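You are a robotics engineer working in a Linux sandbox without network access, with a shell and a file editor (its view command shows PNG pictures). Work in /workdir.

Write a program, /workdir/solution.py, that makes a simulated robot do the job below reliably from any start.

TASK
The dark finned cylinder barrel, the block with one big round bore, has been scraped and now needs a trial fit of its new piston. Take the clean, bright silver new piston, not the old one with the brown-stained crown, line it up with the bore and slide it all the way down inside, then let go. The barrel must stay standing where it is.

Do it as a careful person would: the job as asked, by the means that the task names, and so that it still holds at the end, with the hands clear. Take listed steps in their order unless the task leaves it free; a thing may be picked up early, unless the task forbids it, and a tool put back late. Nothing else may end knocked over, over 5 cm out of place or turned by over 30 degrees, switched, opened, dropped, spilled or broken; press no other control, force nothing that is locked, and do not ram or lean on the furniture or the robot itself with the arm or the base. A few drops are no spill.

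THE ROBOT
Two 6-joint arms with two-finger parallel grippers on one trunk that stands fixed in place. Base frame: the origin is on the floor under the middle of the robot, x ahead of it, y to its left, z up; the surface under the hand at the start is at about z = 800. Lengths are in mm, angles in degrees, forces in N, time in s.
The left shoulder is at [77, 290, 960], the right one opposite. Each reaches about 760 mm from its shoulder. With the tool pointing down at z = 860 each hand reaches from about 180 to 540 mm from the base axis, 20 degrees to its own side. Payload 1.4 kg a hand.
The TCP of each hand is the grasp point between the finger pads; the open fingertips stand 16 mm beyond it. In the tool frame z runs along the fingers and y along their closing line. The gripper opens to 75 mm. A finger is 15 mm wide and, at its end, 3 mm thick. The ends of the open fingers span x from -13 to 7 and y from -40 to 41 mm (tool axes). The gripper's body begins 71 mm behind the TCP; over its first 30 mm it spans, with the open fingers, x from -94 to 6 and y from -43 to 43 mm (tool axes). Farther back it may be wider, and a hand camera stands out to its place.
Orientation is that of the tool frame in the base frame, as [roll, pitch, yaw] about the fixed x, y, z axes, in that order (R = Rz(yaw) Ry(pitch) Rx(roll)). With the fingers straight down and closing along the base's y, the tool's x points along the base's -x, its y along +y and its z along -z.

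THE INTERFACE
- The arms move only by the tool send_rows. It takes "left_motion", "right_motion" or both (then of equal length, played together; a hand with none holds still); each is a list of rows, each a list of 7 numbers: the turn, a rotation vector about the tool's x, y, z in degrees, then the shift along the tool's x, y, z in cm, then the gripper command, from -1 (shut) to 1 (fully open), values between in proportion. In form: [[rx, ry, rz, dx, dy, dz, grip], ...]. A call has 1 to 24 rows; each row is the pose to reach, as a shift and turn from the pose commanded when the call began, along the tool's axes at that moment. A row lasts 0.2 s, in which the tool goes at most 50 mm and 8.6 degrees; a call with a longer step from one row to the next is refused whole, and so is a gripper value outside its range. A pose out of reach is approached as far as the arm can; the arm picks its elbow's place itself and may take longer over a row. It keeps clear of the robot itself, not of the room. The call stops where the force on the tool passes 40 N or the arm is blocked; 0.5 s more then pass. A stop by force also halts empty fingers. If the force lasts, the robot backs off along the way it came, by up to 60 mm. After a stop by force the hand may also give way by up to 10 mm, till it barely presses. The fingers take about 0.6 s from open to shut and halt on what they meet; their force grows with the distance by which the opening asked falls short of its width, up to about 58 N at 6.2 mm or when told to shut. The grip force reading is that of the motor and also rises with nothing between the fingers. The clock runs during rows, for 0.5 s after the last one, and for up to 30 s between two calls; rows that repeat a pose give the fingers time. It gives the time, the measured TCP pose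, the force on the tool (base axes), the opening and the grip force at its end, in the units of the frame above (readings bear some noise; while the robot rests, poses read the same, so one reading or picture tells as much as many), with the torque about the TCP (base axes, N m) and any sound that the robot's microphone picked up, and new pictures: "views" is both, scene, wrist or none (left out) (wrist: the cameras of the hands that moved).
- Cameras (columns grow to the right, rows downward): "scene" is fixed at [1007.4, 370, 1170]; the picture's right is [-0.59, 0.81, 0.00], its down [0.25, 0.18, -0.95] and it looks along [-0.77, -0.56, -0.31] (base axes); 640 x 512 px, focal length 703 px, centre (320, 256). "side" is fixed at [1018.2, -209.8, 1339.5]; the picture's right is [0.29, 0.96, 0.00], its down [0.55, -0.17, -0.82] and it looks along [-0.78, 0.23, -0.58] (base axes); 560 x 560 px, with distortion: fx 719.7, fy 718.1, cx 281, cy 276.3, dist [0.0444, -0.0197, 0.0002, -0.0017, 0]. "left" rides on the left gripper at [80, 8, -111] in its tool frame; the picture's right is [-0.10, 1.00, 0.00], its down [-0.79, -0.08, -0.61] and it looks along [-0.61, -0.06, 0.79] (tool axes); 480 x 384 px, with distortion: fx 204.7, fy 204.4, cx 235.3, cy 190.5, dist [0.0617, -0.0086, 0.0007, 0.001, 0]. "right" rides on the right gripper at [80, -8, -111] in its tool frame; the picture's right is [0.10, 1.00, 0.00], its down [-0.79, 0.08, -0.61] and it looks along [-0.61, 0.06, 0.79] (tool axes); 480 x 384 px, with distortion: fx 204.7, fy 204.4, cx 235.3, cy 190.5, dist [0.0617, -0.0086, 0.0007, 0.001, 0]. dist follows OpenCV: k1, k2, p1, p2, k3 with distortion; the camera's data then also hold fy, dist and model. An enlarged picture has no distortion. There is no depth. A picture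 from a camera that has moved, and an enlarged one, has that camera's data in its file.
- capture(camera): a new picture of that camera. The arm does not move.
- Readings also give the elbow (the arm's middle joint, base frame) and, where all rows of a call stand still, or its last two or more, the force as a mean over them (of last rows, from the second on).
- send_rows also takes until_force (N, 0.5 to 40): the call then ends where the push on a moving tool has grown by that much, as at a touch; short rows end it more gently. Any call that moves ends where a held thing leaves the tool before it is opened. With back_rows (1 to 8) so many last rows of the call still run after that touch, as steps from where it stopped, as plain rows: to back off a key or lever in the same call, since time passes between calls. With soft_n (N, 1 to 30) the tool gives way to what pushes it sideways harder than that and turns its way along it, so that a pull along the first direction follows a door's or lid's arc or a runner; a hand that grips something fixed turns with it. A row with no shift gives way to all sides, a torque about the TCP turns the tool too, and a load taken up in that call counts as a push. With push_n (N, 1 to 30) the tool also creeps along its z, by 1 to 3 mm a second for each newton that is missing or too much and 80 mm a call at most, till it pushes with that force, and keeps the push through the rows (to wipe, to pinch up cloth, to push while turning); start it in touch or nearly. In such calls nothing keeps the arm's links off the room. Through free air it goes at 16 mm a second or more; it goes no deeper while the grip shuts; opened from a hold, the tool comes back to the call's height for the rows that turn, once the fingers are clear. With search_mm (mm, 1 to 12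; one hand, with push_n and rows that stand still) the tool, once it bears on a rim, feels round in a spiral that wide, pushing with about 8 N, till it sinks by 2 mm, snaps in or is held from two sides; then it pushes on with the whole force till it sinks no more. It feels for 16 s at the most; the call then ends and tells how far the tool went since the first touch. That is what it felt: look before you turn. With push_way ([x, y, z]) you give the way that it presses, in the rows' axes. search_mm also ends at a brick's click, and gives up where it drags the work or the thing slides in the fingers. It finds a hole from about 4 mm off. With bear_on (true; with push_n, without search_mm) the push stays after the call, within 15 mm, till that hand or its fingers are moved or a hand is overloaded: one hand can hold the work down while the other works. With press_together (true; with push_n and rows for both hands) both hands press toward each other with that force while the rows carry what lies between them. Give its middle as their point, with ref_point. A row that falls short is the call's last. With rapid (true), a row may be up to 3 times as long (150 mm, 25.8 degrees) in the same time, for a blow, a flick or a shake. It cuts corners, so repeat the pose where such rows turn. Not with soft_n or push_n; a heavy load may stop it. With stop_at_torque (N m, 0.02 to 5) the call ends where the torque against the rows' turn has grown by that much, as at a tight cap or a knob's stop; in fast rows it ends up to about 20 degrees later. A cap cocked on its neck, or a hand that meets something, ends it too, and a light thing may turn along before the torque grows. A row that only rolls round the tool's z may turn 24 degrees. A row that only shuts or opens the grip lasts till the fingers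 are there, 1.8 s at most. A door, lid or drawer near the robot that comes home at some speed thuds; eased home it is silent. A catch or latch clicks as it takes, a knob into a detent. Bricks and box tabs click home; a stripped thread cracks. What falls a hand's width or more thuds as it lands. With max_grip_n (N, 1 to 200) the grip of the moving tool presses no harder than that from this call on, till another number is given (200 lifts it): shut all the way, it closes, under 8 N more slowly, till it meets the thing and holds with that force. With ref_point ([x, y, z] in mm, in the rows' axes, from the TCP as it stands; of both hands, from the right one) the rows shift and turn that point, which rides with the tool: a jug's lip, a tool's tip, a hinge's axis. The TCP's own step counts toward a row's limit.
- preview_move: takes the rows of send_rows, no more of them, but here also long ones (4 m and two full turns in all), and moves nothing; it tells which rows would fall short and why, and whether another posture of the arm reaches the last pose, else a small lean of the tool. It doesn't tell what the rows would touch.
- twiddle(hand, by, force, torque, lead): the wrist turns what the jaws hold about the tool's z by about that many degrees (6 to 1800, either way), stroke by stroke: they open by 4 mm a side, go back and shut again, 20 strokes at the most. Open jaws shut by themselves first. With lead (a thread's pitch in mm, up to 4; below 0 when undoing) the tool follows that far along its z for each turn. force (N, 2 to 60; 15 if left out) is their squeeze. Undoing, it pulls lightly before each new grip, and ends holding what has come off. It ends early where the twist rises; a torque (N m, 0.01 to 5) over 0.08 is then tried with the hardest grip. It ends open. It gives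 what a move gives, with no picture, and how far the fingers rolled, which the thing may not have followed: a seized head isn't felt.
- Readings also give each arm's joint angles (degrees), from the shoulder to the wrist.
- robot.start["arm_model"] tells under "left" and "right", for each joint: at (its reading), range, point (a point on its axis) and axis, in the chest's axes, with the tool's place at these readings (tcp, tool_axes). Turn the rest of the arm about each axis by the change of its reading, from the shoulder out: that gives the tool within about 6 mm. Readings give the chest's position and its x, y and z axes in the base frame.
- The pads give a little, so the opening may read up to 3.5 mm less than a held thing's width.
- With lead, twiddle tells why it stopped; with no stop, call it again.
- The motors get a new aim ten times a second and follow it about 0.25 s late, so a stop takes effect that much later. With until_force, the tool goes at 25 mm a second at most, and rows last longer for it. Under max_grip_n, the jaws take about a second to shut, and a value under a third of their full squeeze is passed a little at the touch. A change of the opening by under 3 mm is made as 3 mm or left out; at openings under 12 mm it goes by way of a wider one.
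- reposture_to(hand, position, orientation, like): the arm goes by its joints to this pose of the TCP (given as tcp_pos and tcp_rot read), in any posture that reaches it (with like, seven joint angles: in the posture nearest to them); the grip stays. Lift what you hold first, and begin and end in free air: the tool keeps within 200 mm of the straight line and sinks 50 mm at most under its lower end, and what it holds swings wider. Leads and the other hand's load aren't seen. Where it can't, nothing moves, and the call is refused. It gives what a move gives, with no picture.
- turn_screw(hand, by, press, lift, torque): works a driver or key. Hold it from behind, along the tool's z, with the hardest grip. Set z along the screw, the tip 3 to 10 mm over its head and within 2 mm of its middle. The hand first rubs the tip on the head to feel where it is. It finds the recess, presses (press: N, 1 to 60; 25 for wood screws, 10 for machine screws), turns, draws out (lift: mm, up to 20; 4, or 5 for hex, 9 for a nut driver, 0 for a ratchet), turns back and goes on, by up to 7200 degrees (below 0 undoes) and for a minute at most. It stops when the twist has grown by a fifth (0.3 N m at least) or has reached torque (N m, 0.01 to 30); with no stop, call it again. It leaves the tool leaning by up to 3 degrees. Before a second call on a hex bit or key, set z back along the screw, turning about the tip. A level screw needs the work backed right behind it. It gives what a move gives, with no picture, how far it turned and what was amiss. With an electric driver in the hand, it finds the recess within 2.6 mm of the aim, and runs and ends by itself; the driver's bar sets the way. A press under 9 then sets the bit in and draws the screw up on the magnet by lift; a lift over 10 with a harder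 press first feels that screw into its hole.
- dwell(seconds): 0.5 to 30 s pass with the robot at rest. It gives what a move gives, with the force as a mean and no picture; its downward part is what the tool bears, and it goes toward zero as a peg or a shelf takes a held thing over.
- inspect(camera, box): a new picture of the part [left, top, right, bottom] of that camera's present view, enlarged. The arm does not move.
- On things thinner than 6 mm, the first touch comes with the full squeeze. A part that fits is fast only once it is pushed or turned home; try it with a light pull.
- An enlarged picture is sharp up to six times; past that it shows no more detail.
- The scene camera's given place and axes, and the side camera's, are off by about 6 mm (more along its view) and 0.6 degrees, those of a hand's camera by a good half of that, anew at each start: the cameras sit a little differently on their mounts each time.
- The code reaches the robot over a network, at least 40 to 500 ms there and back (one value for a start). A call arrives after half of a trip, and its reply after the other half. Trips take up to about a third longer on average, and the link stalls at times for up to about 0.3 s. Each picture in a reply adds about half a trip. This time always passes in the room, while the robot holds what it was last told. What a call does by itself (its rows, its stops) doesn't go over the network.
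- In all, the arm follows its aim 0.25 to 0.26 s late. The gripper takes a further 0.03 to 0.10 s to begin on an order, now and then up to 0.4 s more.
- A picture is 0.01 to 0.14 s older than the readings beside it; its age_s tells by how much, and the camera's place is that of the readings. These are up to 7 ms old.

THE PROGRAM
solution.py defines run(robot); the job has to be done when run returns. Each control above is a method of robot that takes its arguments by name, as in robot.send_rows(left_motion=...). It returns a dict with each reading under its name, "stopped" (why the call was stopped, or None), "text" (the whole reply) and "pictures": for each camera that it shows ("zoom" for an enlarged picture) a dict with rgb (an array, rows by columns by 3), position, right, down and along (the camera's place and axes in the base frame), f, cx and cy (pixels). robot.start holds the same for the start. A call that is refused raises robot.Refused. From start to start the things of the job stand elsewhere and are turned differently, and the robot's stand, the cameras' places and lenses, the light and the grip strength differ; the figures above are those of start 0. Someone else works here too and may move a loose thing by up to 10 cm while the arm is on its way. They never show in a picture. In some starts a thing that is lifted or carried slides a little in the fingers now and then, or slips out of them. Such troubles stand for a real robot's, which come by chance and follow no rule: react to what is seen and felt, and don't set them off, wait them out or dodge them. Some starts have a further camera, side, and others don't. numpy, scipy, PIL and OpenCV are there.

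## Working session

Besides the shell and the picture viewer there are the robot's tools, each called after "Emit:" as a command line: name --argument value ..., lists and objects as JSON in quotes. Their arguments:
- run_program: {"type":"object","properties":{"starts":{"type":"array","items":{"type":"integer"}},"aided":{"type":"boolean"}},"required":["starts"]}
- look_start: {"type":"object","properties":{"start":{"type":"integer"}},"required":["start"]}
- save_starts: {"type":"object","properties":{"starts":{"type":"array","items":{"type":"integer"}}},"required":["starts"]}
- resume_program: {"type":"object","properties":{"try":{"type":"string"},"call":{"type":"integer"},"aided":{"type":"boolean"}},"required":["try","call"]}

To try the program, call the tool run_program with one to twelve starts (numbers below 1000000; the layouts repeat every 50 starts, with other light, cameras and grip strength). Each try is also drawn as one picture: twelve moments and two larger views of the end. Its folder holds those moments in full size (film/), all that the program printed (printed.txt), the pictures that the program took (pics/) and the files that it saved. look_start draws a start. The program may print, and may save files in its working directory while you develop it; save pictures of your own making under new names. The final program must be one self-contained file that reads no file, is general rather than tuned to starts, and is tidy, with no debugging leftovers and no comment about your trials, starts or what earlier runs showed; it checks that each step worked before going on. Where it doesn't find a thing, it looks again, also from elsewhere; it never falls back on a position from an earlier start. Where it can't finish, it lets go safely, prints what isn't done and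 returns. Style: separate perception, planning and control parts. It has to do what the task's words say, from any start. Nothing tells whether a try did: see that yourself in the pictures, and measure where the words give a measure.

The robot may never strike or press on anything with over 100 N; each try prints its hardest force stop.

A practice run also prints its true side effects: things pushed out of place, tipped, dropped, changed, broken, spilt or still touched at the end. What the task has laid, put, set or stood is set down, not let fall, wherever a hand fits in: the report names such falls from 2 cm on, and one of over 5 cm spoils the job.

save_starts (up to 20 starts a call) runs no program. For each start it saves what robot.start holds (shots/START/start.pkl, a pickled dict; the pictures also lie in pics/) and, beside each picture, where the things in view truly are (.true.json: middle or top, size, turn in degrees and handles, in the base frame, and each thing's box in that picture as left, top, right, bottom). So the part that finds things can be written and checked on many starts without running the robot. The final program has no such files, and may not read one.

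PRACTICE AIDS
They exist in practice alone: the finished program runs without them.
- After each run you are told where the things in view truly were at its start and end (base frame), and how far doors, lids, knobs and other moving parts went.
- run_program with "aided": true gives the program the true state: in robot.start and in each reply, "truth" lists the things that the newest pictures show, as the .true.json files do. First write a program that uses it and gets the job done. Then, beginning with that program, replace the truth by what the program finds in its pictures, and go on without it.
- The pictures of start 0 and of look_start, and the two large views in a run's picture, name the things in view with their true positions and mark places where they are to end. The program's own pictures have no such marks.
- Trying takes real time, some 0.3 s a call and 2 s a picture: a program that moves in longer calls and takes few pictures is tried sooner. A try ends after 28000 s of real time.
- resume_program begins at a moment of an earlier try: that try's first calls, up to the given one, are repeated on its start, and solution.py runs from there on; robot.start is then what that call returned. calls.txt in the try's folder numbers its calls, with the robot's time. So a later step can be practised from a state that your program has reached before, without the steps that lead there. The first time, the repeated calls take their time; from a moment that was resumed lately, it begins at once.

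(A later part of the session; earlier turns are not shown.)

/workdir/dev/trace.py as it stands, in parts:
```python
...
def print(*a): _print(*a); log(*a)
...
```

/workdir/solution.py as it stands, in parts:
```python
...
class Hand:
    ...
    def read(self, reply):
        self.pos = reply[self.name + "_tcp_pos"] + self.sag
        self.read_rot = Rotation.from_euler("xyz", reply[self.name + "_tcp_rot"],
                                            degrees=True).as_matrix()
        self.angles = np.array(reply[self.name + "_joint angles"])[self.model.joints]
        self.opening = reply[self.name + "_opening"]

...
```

Emit:
run_program --starts '[935679,413889,978334,934720,786490,95169,272309,801522,179845,322872,178304,670579]'

```text
start 935679: the program ran to its end; ended at 110 s after 49 calls; force stops 0; side effects: none; picture: runs/084_start935679/film.png
truly, at the start (base frame, mm): new piston middle [587.0, -107.0, 820.0], turned 135.0 degrees; cylinder bore top [637.0, 111.0, 800.0], turned -51.0 degrees; dowel pin middle [609.0, 133.0, 888.0], turned -81.0 degrees; cylinder barrel middle [647.0, 110.0, 844.0], turned -81.0 degrees; dowel pin middle [665.0, 88.0, 888.0], turned -81.0 degrees
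truly, at the end (base frame, mm): new piston middle [637.0, 111.0, 820.0], turned 153.0 degrees; cylinder bore top [637.0, 111.0, 800.0], turned -51.0 degrees
Done: the new piston is down in the bore, and the hands are clear.

start 413889: the program ran to its end; ended at 172 s after 73 calls; force stops 0; side effects: none; picture: runs/084_start413889/film.png
truly, at the start (base frame, mm): new piston middle [620.0, -40.0, 820.0], turned -125.0 degrees; cylinder bore top [491.0, 210.0, 800.0], turned -171.0 degrees; dowel pin middle [458.0, 197.0, 888.0], turned 159.0 degrees; cylinder barrel middle [486.0, 202.0, 844.0], turned 159.0 degrees; dowel pin middle [524.0, 223.0, 888.0], turned 159.0 degrees
truly, at the end (base frame, mm): new piston middle [491.0, 210.0, 820.0], turned -105.0 degrees; cylinder bore top [491.0, 210.0, 800.0], turned -171.0 degrees; dowel pin middle [458.0, 197.0, 888.0], turned 159.0 degrees; cylinder barrel middle [486.0, 202.0, 844.0], turned 159.0 degrees; dowel pin middle [524.0, 223.0, 888.0], turned 159.0 degrees
Done: the new piston is down in the bore, and the hands are clear.

start 978334: the program ran to its end; ended at 143 s after 56 calls; force stops 0; side effects: none; picture: runs/084_start978334/film.png
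truly, at the start (base frame, mm): new piston middle [410.0, -75.0, 820.0], turned 27.0 degrees; dowel pin middle [552.0, 52.0, 888.0], turned 107.0 degrees; cylinder barrel middle [573.0, 33.0, 844.0], turned 107.0 degrees; dowel pin middle [614.0, 15.0, 888.0], turned 107.0 degrees; air filter box middle [684.0, 288.0, 843.0], turned -90.0 degrees
truly, at the end (base frame, mm): new piston middle [583.0, 35.0, 820.0], turned 44.0 degrees; large spanner middle [600.0, 475.0, 804.0], turned 144.0 degrees; engine bracket middle [605.0, 498.0, 802.0], turned 144.0 degrees; medium spanner middle [592.0, 547.0, 803.0], turned 136.0 degrees
Setback: the piston is not where it was seen.
Done: the new piston is down in the bore, and the hands are clear.

start 934720: the program ran to its end; ended at 126 s after 60 calls; force stops 0; side effects: none; picture: runs/084_start934720/film.png
truly, at the start (base frame, mm): new piston middle [486.0, -184.0, 820.0], turned -64.0 degrees; cylinder bore top [444.0, 38.0, 800.0], turned -155.0 degrees; dowel pin middle [415.0, 16.0, 888.0], turned 175.0 degrees; cylinder barrel middle [441.0, 29.0, 844.0], turned 175.0 degrees; dowel pin middle [473.0, 59.0, 888.0], turned 175.0 degrees
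truly, at the end (base frame, mm): new piston middle [444.0, 38.0, 820.0], turned -48.0 degrees; cylinder bore top [444.0, 38.0, 800.0], turned -155.0 degrees; dowel pin middle [473.0, 59.0, 888.0], turned 175.0 degrees
Setback: the piston is not where it was seen.
Done: the new piston is down in the bore, and the hands are clear.

start 786490: the program ran to its end; ended at 101 s after 48 calls; force stops 0; side effects: none; picture: runs/084_start786490/film.png
truly, at the start (base frame, mm): new piston middle [499.0, -163.0, 820.0], turned -149.0 degrees; dowel pin middle [491.0, 132.0, 888.0], turned 83.0 degrees; cylinder barrel middle [503.0, 106.0, 844.0], turned 83.0 degrees; dowel pin middle [533.0, 74.0, 888.0], turned 83.0 degrees
truly, at the end (base frame, mm): new piston middle [512.0, 103.0, 820.0], turned -126.0 degrees; cylinder bore top [512.0, 103.0, 800.0], turned 113.0 degrees; dowel pin middle [491.0, 132.0, 888.0], turned 83.0 degrees; cylinder barrel middle [503.0, 106.0, 844.0], turned 83.0 degrees
Done: the new piston is down in the bore, and the hands are clear.

start 95169: the program ran to its end; ended at 162 s after 87 calls; force stops 0; side effects: none; picture: runs/084_start95169/film.png
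truly, at the start (base frame, mm): new piston middle [621.0, -102.0, 820.0], turned 7.0 degrees; cylinder bore top [597.0, 129.0, 800.0], turned -132.0 degrees; dowel pin middle [579.0, 98.0, 888.0], turned -162.0 degrees; cylinder barrel middle [598.0, 119.0, 844.0], turned -162.0 degrees; dowel pin middle [615.0, 160.0, 888.0], turned -162.0 degrees
truly, at the end (base frame, mm): new piston middle [597.0, 129.0, 820.0], turned 50.0 degrees; cylinder bore top [597.0, 129.0, 800.0], turned -132.0 degrees
Setback: the piston has slipped out of the fingers.
Done: the new piston is down in the bore, and the hands are clear.

start 272309: the program ran to its end; ended at 524 s after 208 calls; force stops 0; side effects: none; picture: runs/084_start272309/film.png
truly, at the start (base frame, mm): new piston middle [535.0, -186.0, 820.0], turned 133.0 degrees; cylinder bore top [560.0, 136.0, 800.0], turned 108.0 degrees; dowel pin middle [542.0, 167.0, 888.0], turned 78.0 degrees; cylinder barrel middle [551.0, 140.0, 844.0], turned 78.0 degrees; dowel pin middle [578.0, 105.0, 888.0], turned 78.0 degrees
truly, at the end (base frame, mm): new piston middle [560.0, 136.0, 820.0], turned 166.0 degrees; cylinder bore top [560.0, 136.0, 800.0], turned 108.0 degrees; dowel pin middle [542.0, 167.0, 888.0], turned 78.0 degrees; cylinder barrel middle [551.0, 140.0, 844.0], turned 78.0 degrees
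Setback: the piston has slipped out of the fingers.
Setback: the piston has slid too far down in the fingers.
Setback: the piston has slid too far down in the fingers.
Setback: the piston has slipped out of the fingers.
Setback: the piston has slipped out of the fingers.
Setback: the piston has slipped out of the fingers.
Done: the new piston is down in the bore, and the hands are clear.

start 801522: the program ran to its end; ended at 101 s after 48 calls; force stops 0; side effects: none; picture: runs/084_start801522/film.png
truly, at the start (base frame, mm): new piston middle [533.0, -137.0, 820.0], turned 107.0 degrees; cylinder bore top [625.0, 42.0, 800.0], turned -107.0 degrees; dowel pin middle [628.0, 77.0, 888.0], turned -137.0 degrees; dowel pin middle [622.0, 6.0, 888.0], turned -137.0 degrees; cylinder barrel middle [630.0, 33.0, 844.0], turned -137.0 degrees
truly, at the end (base frame, mm): new piston middle [625.0, 42.0, 820.0], turned 123.0 degrees; cylinder bore top [625.0, 42.0, 800.0], turned -107.0 degrees
Done: the new piston is down in the bore, and the hands are clear.

start 179845: the program ran to its end; ended at 98 s after 44 calls; force stops 0; side effects: none; picture: runs/084_start179845/film.png
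truly, at the start (base frame, mm): new piston middle [447.0, -108.0, 820.0], turned -167.0 degrees; cylinder bore top [586.0, 39.0, 800.0], turned -174.0 degrees; dowel pin middle [552.0, 28.0, 888.0], turned 156.0 degrees; cylinder barrel middle [580.0, 31.0, 844.0], turned 156.0 degrees; dowel pin middle [620.0, 50.0, 888.0], turned 156.0 degrees
truly, at the end (base frame, mm): new piston middle [586.0, 39.0, 820.0], turned -145.0 degrees; cylinder bore top [586.0, 39.0, 800.0], turned -174.0 degrees
Done: the new piston is down in the bore, and the hands are clear.

start 322872: the program ran to its end; ended at 280 s after 149 calls; force stops 0; side effects: none; picture: runs/084_start322872/film.png
truly, at the start (base frame, mm): new piston middle [533.0, -137.0, 820.0], turned 107.0 degrees; dowel pin middle [622.0, 6.0, 888.0], turned -137.0 degrees; dowel pin middle [628.0, 77.0, 888.0], turned -137.0 degrees; cylinder barrel middle [630.0, 33.0, 844.0], turned -137.0 degrees
truly, at the end (base frame, mm): new piston middle [625.0, 42.0, 820.0], turned 112.0 degrees; cylinder bore top [625.0, 42.0, 800.0], turned -107.0 degrees
Setback: the piston has slipped out of the fingers.
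Setback: the piston has slipped out of the fingers.
Setback: the piston has slipped out of the fingers.
Setback: the piston has slipped out of the fingers.
Done: the new piston is down in the bore, and the hands are clear.

start 178304: the program ran to its end; ended at 191 s after 91 calls; force stops 0; side effects: none; picture: runs/084_start178304/film.png
truly, at the start (base frame, mm): new piston middle [640.0, -231.0, 820.0], turned 12.0 degrees; cylinder bore top [648.0, 72.0, 800.0], turned 90.0 degrees; dowel pin middle [641.0, 107.0, 888.0], turned 60.0 degrees; dowel pin middle [655.0, 37.0, 888.0], turned 60.0 degrees; cylinder barrel middle [641.0, 78.0, 844.0], turned 60.0 degrees
truly, at the end (base frame, mm): new piston middle [648.0, 72.0, 820.0], turned 47.0 degrees; cylinder bore top [648.0, 72.0, 800.0], turned 90.0 degrees
Done: the new piston is down in the bore, and the hands are clear.

start 670579: the program ran to its end; ended at 132 s after 56 calls; force stops 0; side effects: none; picture: runs/084_start670579/film.png
truly, at the start (base frame, mm): new piston middle [587.0, -107.0, 820.0], turned 135.0 degrees; dowel pin middle [609.0, 133.0, 888.0], turned -81.0 degrees; cylinder barrel middle [647.0, 110.0, 844.0], turned -81.0 degrees; dowel pin middle [665.0, 88.0, 888.0], turned -81.0 degrees
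truly, at the end (base frame, mm): new piston middle [637.0, 111.0, 820.0], turned 155.0 degrees; cylinder bore top [637.0, 111.0, 800.0], turned -51.0 degrees
Done: the new piston is down in the bore, and the hands are clear.
```

Emit:
run_program --starts '[84188,367173,615041,268242,660337,1800,442809,473696,829412,428811,977990,96173]'

```text
start 84188: the program ran to its end; ended at 116 s after 50 calls; force stops 0; side effects: none; picture: runs/085_start84188/film.png
truly, at the start (base frame, mm): new piston middle [639.0, -96.0, 820.0], turned -165.0 degrees; cylinder bore top [464.0, 128.0, 800.0], turned 59.0 degrees; dowel pin middle [452.0, 94.0, 888.0], turned 29.0 degrees; dowel pin middle [476.0, 162.0, 888.0], turned 29.0 degrees; cylinder barrel middle [461.0, 137.0, 844.0], turned 29.0 degrees
truly, at the end (base frame, mm): new piston middle [464.0, 128.0, 820.0], turned -137.0 degrees; cylinder bore top [464.0, 128.0, 800.0], turned 59.0 degrees; dowel pin middle [475.0, 162.0, 888.0], turned 29.0 degrees; cylinder barrel middle [461.0, 137.0, 844.0], turned 29.0 degrees; dowel pin middle [453.0, 94.0, 888.0], turned 29.0 degrees
Done: the new piston is down in the bore, and the hands are clear.

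start 367173: the program ran to its end; ended at 153 s after 71 calls; force stops 0; side effects: none; picture: runs/085_start367173/film.png
truly, at the start (base frame, mm): new piston middle [608.0, -133.0, 820.0], turned -131.0 degrees; cylinder bore top [544.0, 208.0, 800.0], turned 66.0 degrees; dowel pin middle [536.0, 173.0, 888.0], turned 36.0 degrees; dowel pin middle [552.0, 243.0, 888.0], turned 36.0 degrees; cylinder barrel middle [540.0, 217.0, 844.0], turned 36.0 degrees
truly, at the end (base frame, mm): new piston middle [544.0, 208.0, 820.0], turned -96.0 degrees; cylinder bore top [544.0, 208.0, 800.0], turned 66.0 degrees; dowel pin middle [552.0, 243.0, 888.0], turned 36.0 degrees; cylinder barrel middle [540.0, 217.0, 844.0], turned 36.0 degrees; dowel pin middle [536.0, 173.0, 888.0], turned 35.0 degrees
Done: the new piston is down in the bore, and the hands are clear.

start 615041: the program ran to its end; ended at 87 s after 43 calls; force stops 0; side effects: none; picture: runs/085_start615041/film.png
truly, at the start (base frame, mm): new piston middle [431.0, -32.0, 820.0], turned -150.0 degrees; cylinder bore top [503.0, 190.0, 800.0], turned 31.0 degrees; dowel pin middle [477.0, 165.0, 888.0], turned 1.0 degrees; dowel pin middle [529.0, 215.0, 888.0], turned 1.0 degrees; cylinder barrel middle [505.0, 200.0, 844.0], turned 1.0 degrees; air filter box middle [684.0, 338.0, 843.0], turned -90.0 degrees; pressure plate middle [634.0, 445.0, 812.0], turned -90.0 degrees; large spanner middle [600.0, 525.0, 804.0], turned 144.0 degrees
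truly, at the end (base frame, mm): new piston middle [503.0, 190.0, 820.0], turned -120.0 degrees; cylinder bore top [503.0, 190.0, 800.0], turned 32.0 degrees; dowel pin middle [477.0, 165.0, 888.0], turned 2.0 degrees; dowel pin middle [529.0, 215.0, 888.0], turned 2.0 degrees; cylinder barrel middle [505.0, 200.0, 844.0], turned 2.0 degrees; large spanner middle [600.0, 525.0, 804.0], turned 144.0 degrees; engine bracket middle [605.0, 548.0, 802.0], turned 144.0 degrees; pressure plate middle [634.0, 445.0, 812.0], turned -90.0 degrees; medium spanner middle [592.0, 597.0, 803.0], turned 136.0 degrees
Done: the new piston is down in the bore, and the hands are clear.

start 268242: the program ran to its end; ended at 383 s after 148 calls; force stops 0; side effects: none; picture: runs/085_start268242/film.png
truly, at the start (base frame, mm): new piston middle [618.0, -30.0, 820.0], turned 68.0 degrees; dowel pin middle [469.0, 83.0, 888.0], turned 9.0 degrees; dowel pin middle [513.0, 139.0, 888.0], turned 9.0 degrees; cylinder barrel middle [491.0, 121.0, 844.0], turned 9.0 degrees
truly, at the end (base frame, mm): new piston middle [491.0, 111.0, 820.0], turned 78.0 degrees; cylinder bore top [491.0, 111.0, 800.0], turned 39.0 degrees; dowel pin middle [513.0, 139.0, 888.0], turned 9.0 degrees; dowel pin middle [469.0, 83.0, 888.0], turned 9.0 degrees; cylinder barrel middle [492.0, 121.0, 844.0], turned 9.0 degrees
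Setback: the piston is not where it was seen.
Setback: the piston has slipped out of the fingers.
Setback: the piston has slipped out of the fingers.
Setback: the piston has slipped out of the fingers.
Done: the new piston is down in the bore, and the hands are clear.

start 660337: the program ran to its end; ended at 117 s after 63 calls; force stops 0; side effects: none; picture: runs/085_start660337/film.png
truly, at the start (base frame, mm): new piston middle [566.0, -132.0, 820.0], turned 83.0 degrees; cylinder bore top [494.0, 96.0, 800.0], turned -13.0 degrees; dowel pin middle [458.0, 97.0, 888.0], turned -43.0 degrees; cylinder barrel middle [502.0, 102.0, 844.0], turned -43.0 degrees; dowel pin middle [530.0, 95.0, 888.0], turned -43.0 degrees
truly, at the end (base frame, mm): new piston middle [494.0, 96.0, 820.0], turned 107.0 degrees; cylinder bore top [494.0, 96.0, 800.0], turned -14.0 degrees; dowel pin middle [458.0, 97.0, 888.0], turned -44.0 degrees; cylinder barrel middle [502.0, 101.0, 844.0], turned -44.0 degrees; dowel pin middle [530.0, 95.0, 888.0], turned -44.0 degrees
Done: the new piston is down in the bore, and the hands are clear.

start 1800: the program ran to its end; ended at 186 s after 84 calls; force stops 0; side effects: none; picture: runs/085_start1800/film.png
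truly, at the start (base frame, mm): new piston middle [606.0, -123.0, 820.0], turned 175.0 degrees; cylinder bore top [534.0, 37.0, 800.0], turned -156.0 degrees; dowel pin middle [505.0, 16.0, 888.0], turned 174.0 degrees; cylinder barrel middle [531.0, 28.0, 844.0], turned 174.0 degrees; dowel pin middle [563.0, 58.0, 888.0], turned 174.0 degrees; air filter box middle [684.0, 338.0, 843.0], turned -90.0 degrees
truly, at the end (base frame, mm): new piston middle [534.0, 37.0, 820.0], turned -171.0 degrees; large spanner middle [600.0, 525.0, 804.0], turned 144.0 degrees; engine bracket middle [605.0, 548.0, 802.0], turned 144.0 degrees; pressure plate middle [634.0, 445.0, 812.0], turned -90.0 degrees; medium spanner middle [592.0, 597.0, 803.0], turned 136.0 degrees
Setback: the piston has slipped out of the fingers.
Setback: the piston is not where it was seen.
Done: the new piston is down in the bore, and the hands are clear.

start 442809: the program ran to its end; ended at 174 s after 79 calls; force stops 0; side effects: none; picture: runs/085_start442809/film.png
truly, at the start (base frame, mm): new piston middle [535.0, -186.0, 820.0], turned 133.0 degrees; cylinder bore top [560.0, 136.0, 800.0], turned 108.0 degrees; dowel pin middle [542.0, 167.0, 888.0], turned 78.0 degrees; cylinder barrel middle [551.0, 140.0, 844.0], turned 78.0 degrees; dowel pin middle [578.0, 105.0, 888.0], turned 78.0 degrees
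truly, at the end (base frame, mm): new piston middle [560.0, 136.0, 820.0], turned -171.0 degrees; cylinder bore top [560.0, 136.0, 800.0], turned 108.0 degrees; dowel pin middle [542.0, 167.0, 888.0], turned 78.0 degrees; cylinder barrel middle [551.0, 140.0, 844.0], turned 78.0 degrees
Setback: the piston is not where it was seen.
Done: the new piston is down in the bore, and the hands are clear.

start 473696: the program ran to its end; ended at 111 s after 45 calls; force stops 0; side effects: none; picture: runs/085_start473696/film.png
truly, at the start (base frame, mm): new piston middle [587.0, 7.0, 820.0], turned 137.0 degrees; cylinder bore top [676.0, 156.0, 800.0], turned -111.0 degrees; dowel pin middle [670.0, 121.0, 888.0], turned -141.0 degrees; dowel pin middle [682.0, 191.0, 888.0], turned -141.0 degrees; cylinder barrel middle [681.0, 147.0, 844.0], turned -141.0 degrees
truly, at the end (base frame, mm): new piston middle [676.0, 156.0, 820.0], turned 154.0 degrees; cylinder bore top [676.0, 156.0, 800.0], turned -111.0 degrees
Done: the new piston is down in the bore, and the hands are clear.

start 829412: the program ran to its end; ended at 191 s after 93 calls; force stops 0; side effects: none; picture: runs/085_start829412/film.png
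truly, at the start (base frame, mm): new piston middle [593.0, -129.0, 820.0], turned -5.0 degrees; cylinder bore top [578.0, 100.0, 800.0], turned -11.0 degrees; dowel pin middle [542.0, 99.0, 888.0], turned -41.0 degrees; cylinder barrel middle [586.0, 106.0, 844.0], turned -41.0 degrees
truly, at the end (base frame, mm): new piston middle [578.0, 100.0, 820.0], turned 31.0 degrees; cylinder bore top [578.0, 100.0, 800.0], turned -11.0 degrees; dowel pin middle [542.0, 99.0, 888.0], turned -41.0 degrees
Setback: the piston has slipped out of the fingers.
Done: the new piston is down in the bore, and the hands are clear.

start 428811: the program ran to its end; ended at 134 s after 64 calls; force stops 0; side effects: none; picture: runs/085_start428811/film.png
truly, at the start (base frame, mm): new piston middle [616.0, -231.0, 820.0], turned -141.0 degrees; cylinder bore top [503.0, 92.0, 800.0], turned -9.0 degrees; dowel pin middle [467.0, 90.0, 888.0], turned -39.0 degrees; cylinder barrel middle [511.0, 98.0, 844.0], turned -39.0 degrees; dowel pin middle [539.0, 94.0, 888.0], turned -39.0 degrees
truly, at the end (base frame, mm): new piston middle [503.0, 92.0, 820.0], turned -116.0 degrees; cylinder bore top [503.0, 92.0, 800.0], turned -9.0 degrees; dowel pin middle [467.0, 90.0, 888.0], turned -39.0 degrees; cylinder barrel middle [511.0, 98.0, 844.0], turned -39.0 degrees; dowel pin middle [539.0, 94.0, 888.0], turned -39.0 degrees
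Setback: the piston is not where it was seen.
Done: the new piston is down in the bore, and the hands are clear.

start 977990: the program ran to its end; ended at 106 s after 53 calls; force stops 0; side effects: none; picture: runs/085_start977990/film.png
truly, at the start (base frame, mm): new piston middle [499.0, -163.0, 820.0], turned -149.0 degrees; cylinder bore top [512.0, 103.0, 800.0], turned 113.0 degrees; dowel pin middle [491.0, 132.0, 888.0], turned 83.0 degrees; cylinder barrel middle [503.0, 106.0, 844.0], turned 83.0 degrees; dowel pin middle [533.0, 74.0, 888.0], turned 83.0 degrees
truly, at the end (base frame, mm): new piston middle [512.0, 103.0, 820.0], turned -125.0 degrees; cylinder bore top [512.0, 103.0, 800.0], turned 113.0 degrees; dowel pin middle [491.0, 132.0, 888.0], turned 83.0 degrees; cylinder barrel middle [503.0, 106.0, 844.0], turned 83.0 degrees
Done: the new piston is down in the bore, and the hands are clear.

start 96173: the program ran to its end; ended at 296 s after 121 calls; force stops 0; side effects: none; picture: runs/085_start96173/film.png
truly, at the start (base frame, mm): new piston middle [608.0, -133.0, 820.0], turned -131.0 degrees; cylinder bore top [544.0, 208.0, 800.0], turned 66.0 degrees; dowel pin middle [536.0, 173.0, 888.0], turned 36.0 degrees; dowel pin middle [552.0, 243.0, 888.0], turned 36.0 degrees; cylinder barrel middle [540.0, 217.0, 844.0], turned 36.0 degrees
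truly, at the end (base frame, mm): new piston middle [544.0, 208.0, 820.0], turned -86.0 degrees; cylinder bore top [544.0, 208.0, 800.0], turned 66.0 degrees; dowel pin middle [552.0, 243.0, 888.0], turned 36.0 degrees; cylinder barrel middle [540.0, 217.0, 844.0], turned 36.0 degrees; dowel pin middle [536.0, 173.0, 888.0], turned 36.0 degrees
Setback: the piston has slipped out of the fingers.
Setback: the piston has slipped out of the fingers.
Setback: the piston is not where it was seen.
Done: the new piston is down in the bore, and the hands are clear.
```

```bash
cd /workdir && md5sum solution.py && python3 -c "import ast;ast.parse(open('solution.py').read());print('ok')" && ls runs | tail -26 && ls runs/085_start96173
```

```text
64625e54846d55cb870960cd63671df6  solution.py
ok
083_start76
083_start83
084_start178304
084_start179845
084_start272309
084_start322872
084_start413889
084_start670579
084_start786490
084_start801522
084_start934720
084_start935679
084_start95169
084_start978334
085_start1800
085_start268242
085_start367173
085_start428811
085_start442809
085_start473696
085_start615041
085_start660337
085_start829412
085_start84188
085_start96173
085_start977990
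calls.txt
film
film.png
pics
printed.txt
solution.py
```

View /workdir/runs/085_start96173/film.png

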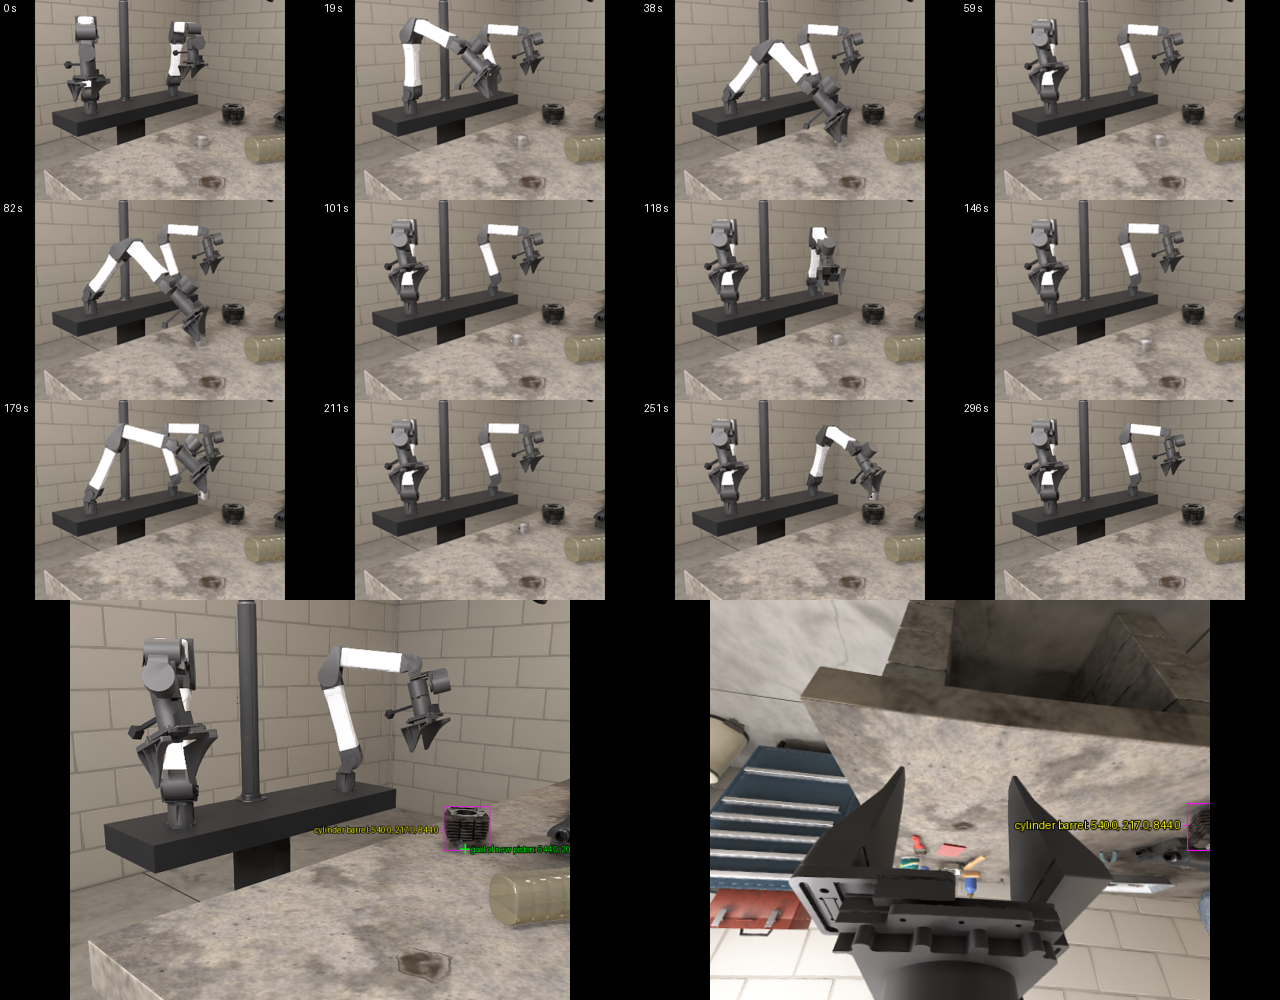

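```bash
cd /workdir && for d in runs/084_* runs/085_*; do echo "== $d $(md5sum < $d/solution.py | cut -c1-8)"; cat $d/printed.txt | cut -c1-160; done
```

```text
== runs/084_start178304 64625e54
Done: the new piston is down in the bore, and the hands are clear.
== runs/084_start179845 64625e54
Done: the new piston is down in the bore, and the hands are clear.
== runs/084_start272309 64625e54
Setback: the piston has slipped out of the fingers.
Setback: the piston has slid too far down in the fingers.
Setback: the piston has slid too far down in the fingers.
Setback: the piston has slipped out of the fingers.
Setback: the piston has slipped out of the fingers.
Setback: the piston has slipped out of the fingers.
Done: the new piston is down in the bore, and the hands are clear.
== runs/084_start322872 64625e54
Setback: the piston has slipped out of the fingers.
Setback: the piston has slipped out of the fingers.
Setback: the piston has slipped out of the fingers.
Setback: the piston has slipped out of the fingers.
Done: the new piston is down in the bore, and the hands are clear.
== runs/084_start413889 64625e54
Done: the new piston is down in the bore, and the hands are clear.
== runs/084_start670579 64625e54
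Done: the new piston is down in the bore, and the hands are clear.
== runs/084_start786490 64625e54
Done: the new piston is down in the bore, and the hands are clear.
== runs/084_start801522 64625e54
Done: the new piston is down in the bore, and the hands are clear.
== runs/084_start934720 64625e54
Setback: the piston is not where it was seen.
Done: the new piston is down in the bore, and the hands are clear.
== runs/084_start935679 64625e54
Done: the new piston is down in the bore, and the hands are clear.
== runs/084_start95169 64625e54
Setback: the piston has slipped out of the fingers.
Done: the new piston is down in the bore, and the hands are clear.
== runs/084_start978334 64625e54
Setback: the piston is not where it was seen.
Done: the new piston is down in the bore, and the hands are clear.
== runs/085_start1800 64625e54
Setback: the piston has slipped out of the fingers.
Setback: the piston is not where it was seen.
Done: the new piston is down in the bore, and the hands are clear.
== runs/085_start268242 64625e54
Setback: the piston is not where it was seen.
Setback: the piston has slipped out of the fingers.
Setback: the piston has slipped out of the fingers.
Setback: the piston has slipped out of the fingers.
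Done: the new piston is down in the bore, and the hands are clear.
== runs/085_start367173 64625e54
Done: the new piston is down in the bore, and the hands are clear.
== runs/085_start428811 64625e54
Setback: the piston is not where it was seen.
Done: the new piston is down in the bore, and the hands are clear.
== runs/085_start442809 64625e54
Setback: the piston is not where it was seen.
Done: the new piston is down in the bore, and the hands are clear.
== runs/085_start473696 64625e54
Done: the new piston is down in the bore, and the hands are clear.
== runs/085_start615041 64625e54
Done: the new piston is down in the bore, and the hands are clear.
== runs/085_start660337 64625e54
Done: the new piston is down in the bore, and the hands are clear.
== runs/085_start829412 64625e54
Setback: the piston has slipped out of the fingers.
Done: the new piston is down in the bore, and the hands are clear.
== runs/085_start84188 64625e54
Done: the new piston is down in the bore, and the hands are clear.
== runs/085_start96173 64625e54
Setback: the piston has slipped out of the fingers.
Setback: the piston has slipped out of the fingers.
Setback: the piston is not where it was seen.
Done: the new piston is down in the bore, and the hands are clear.
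== runs/085_start977990 64625e54
Done: the new piston is down in the bore, and the hands are clear.
```

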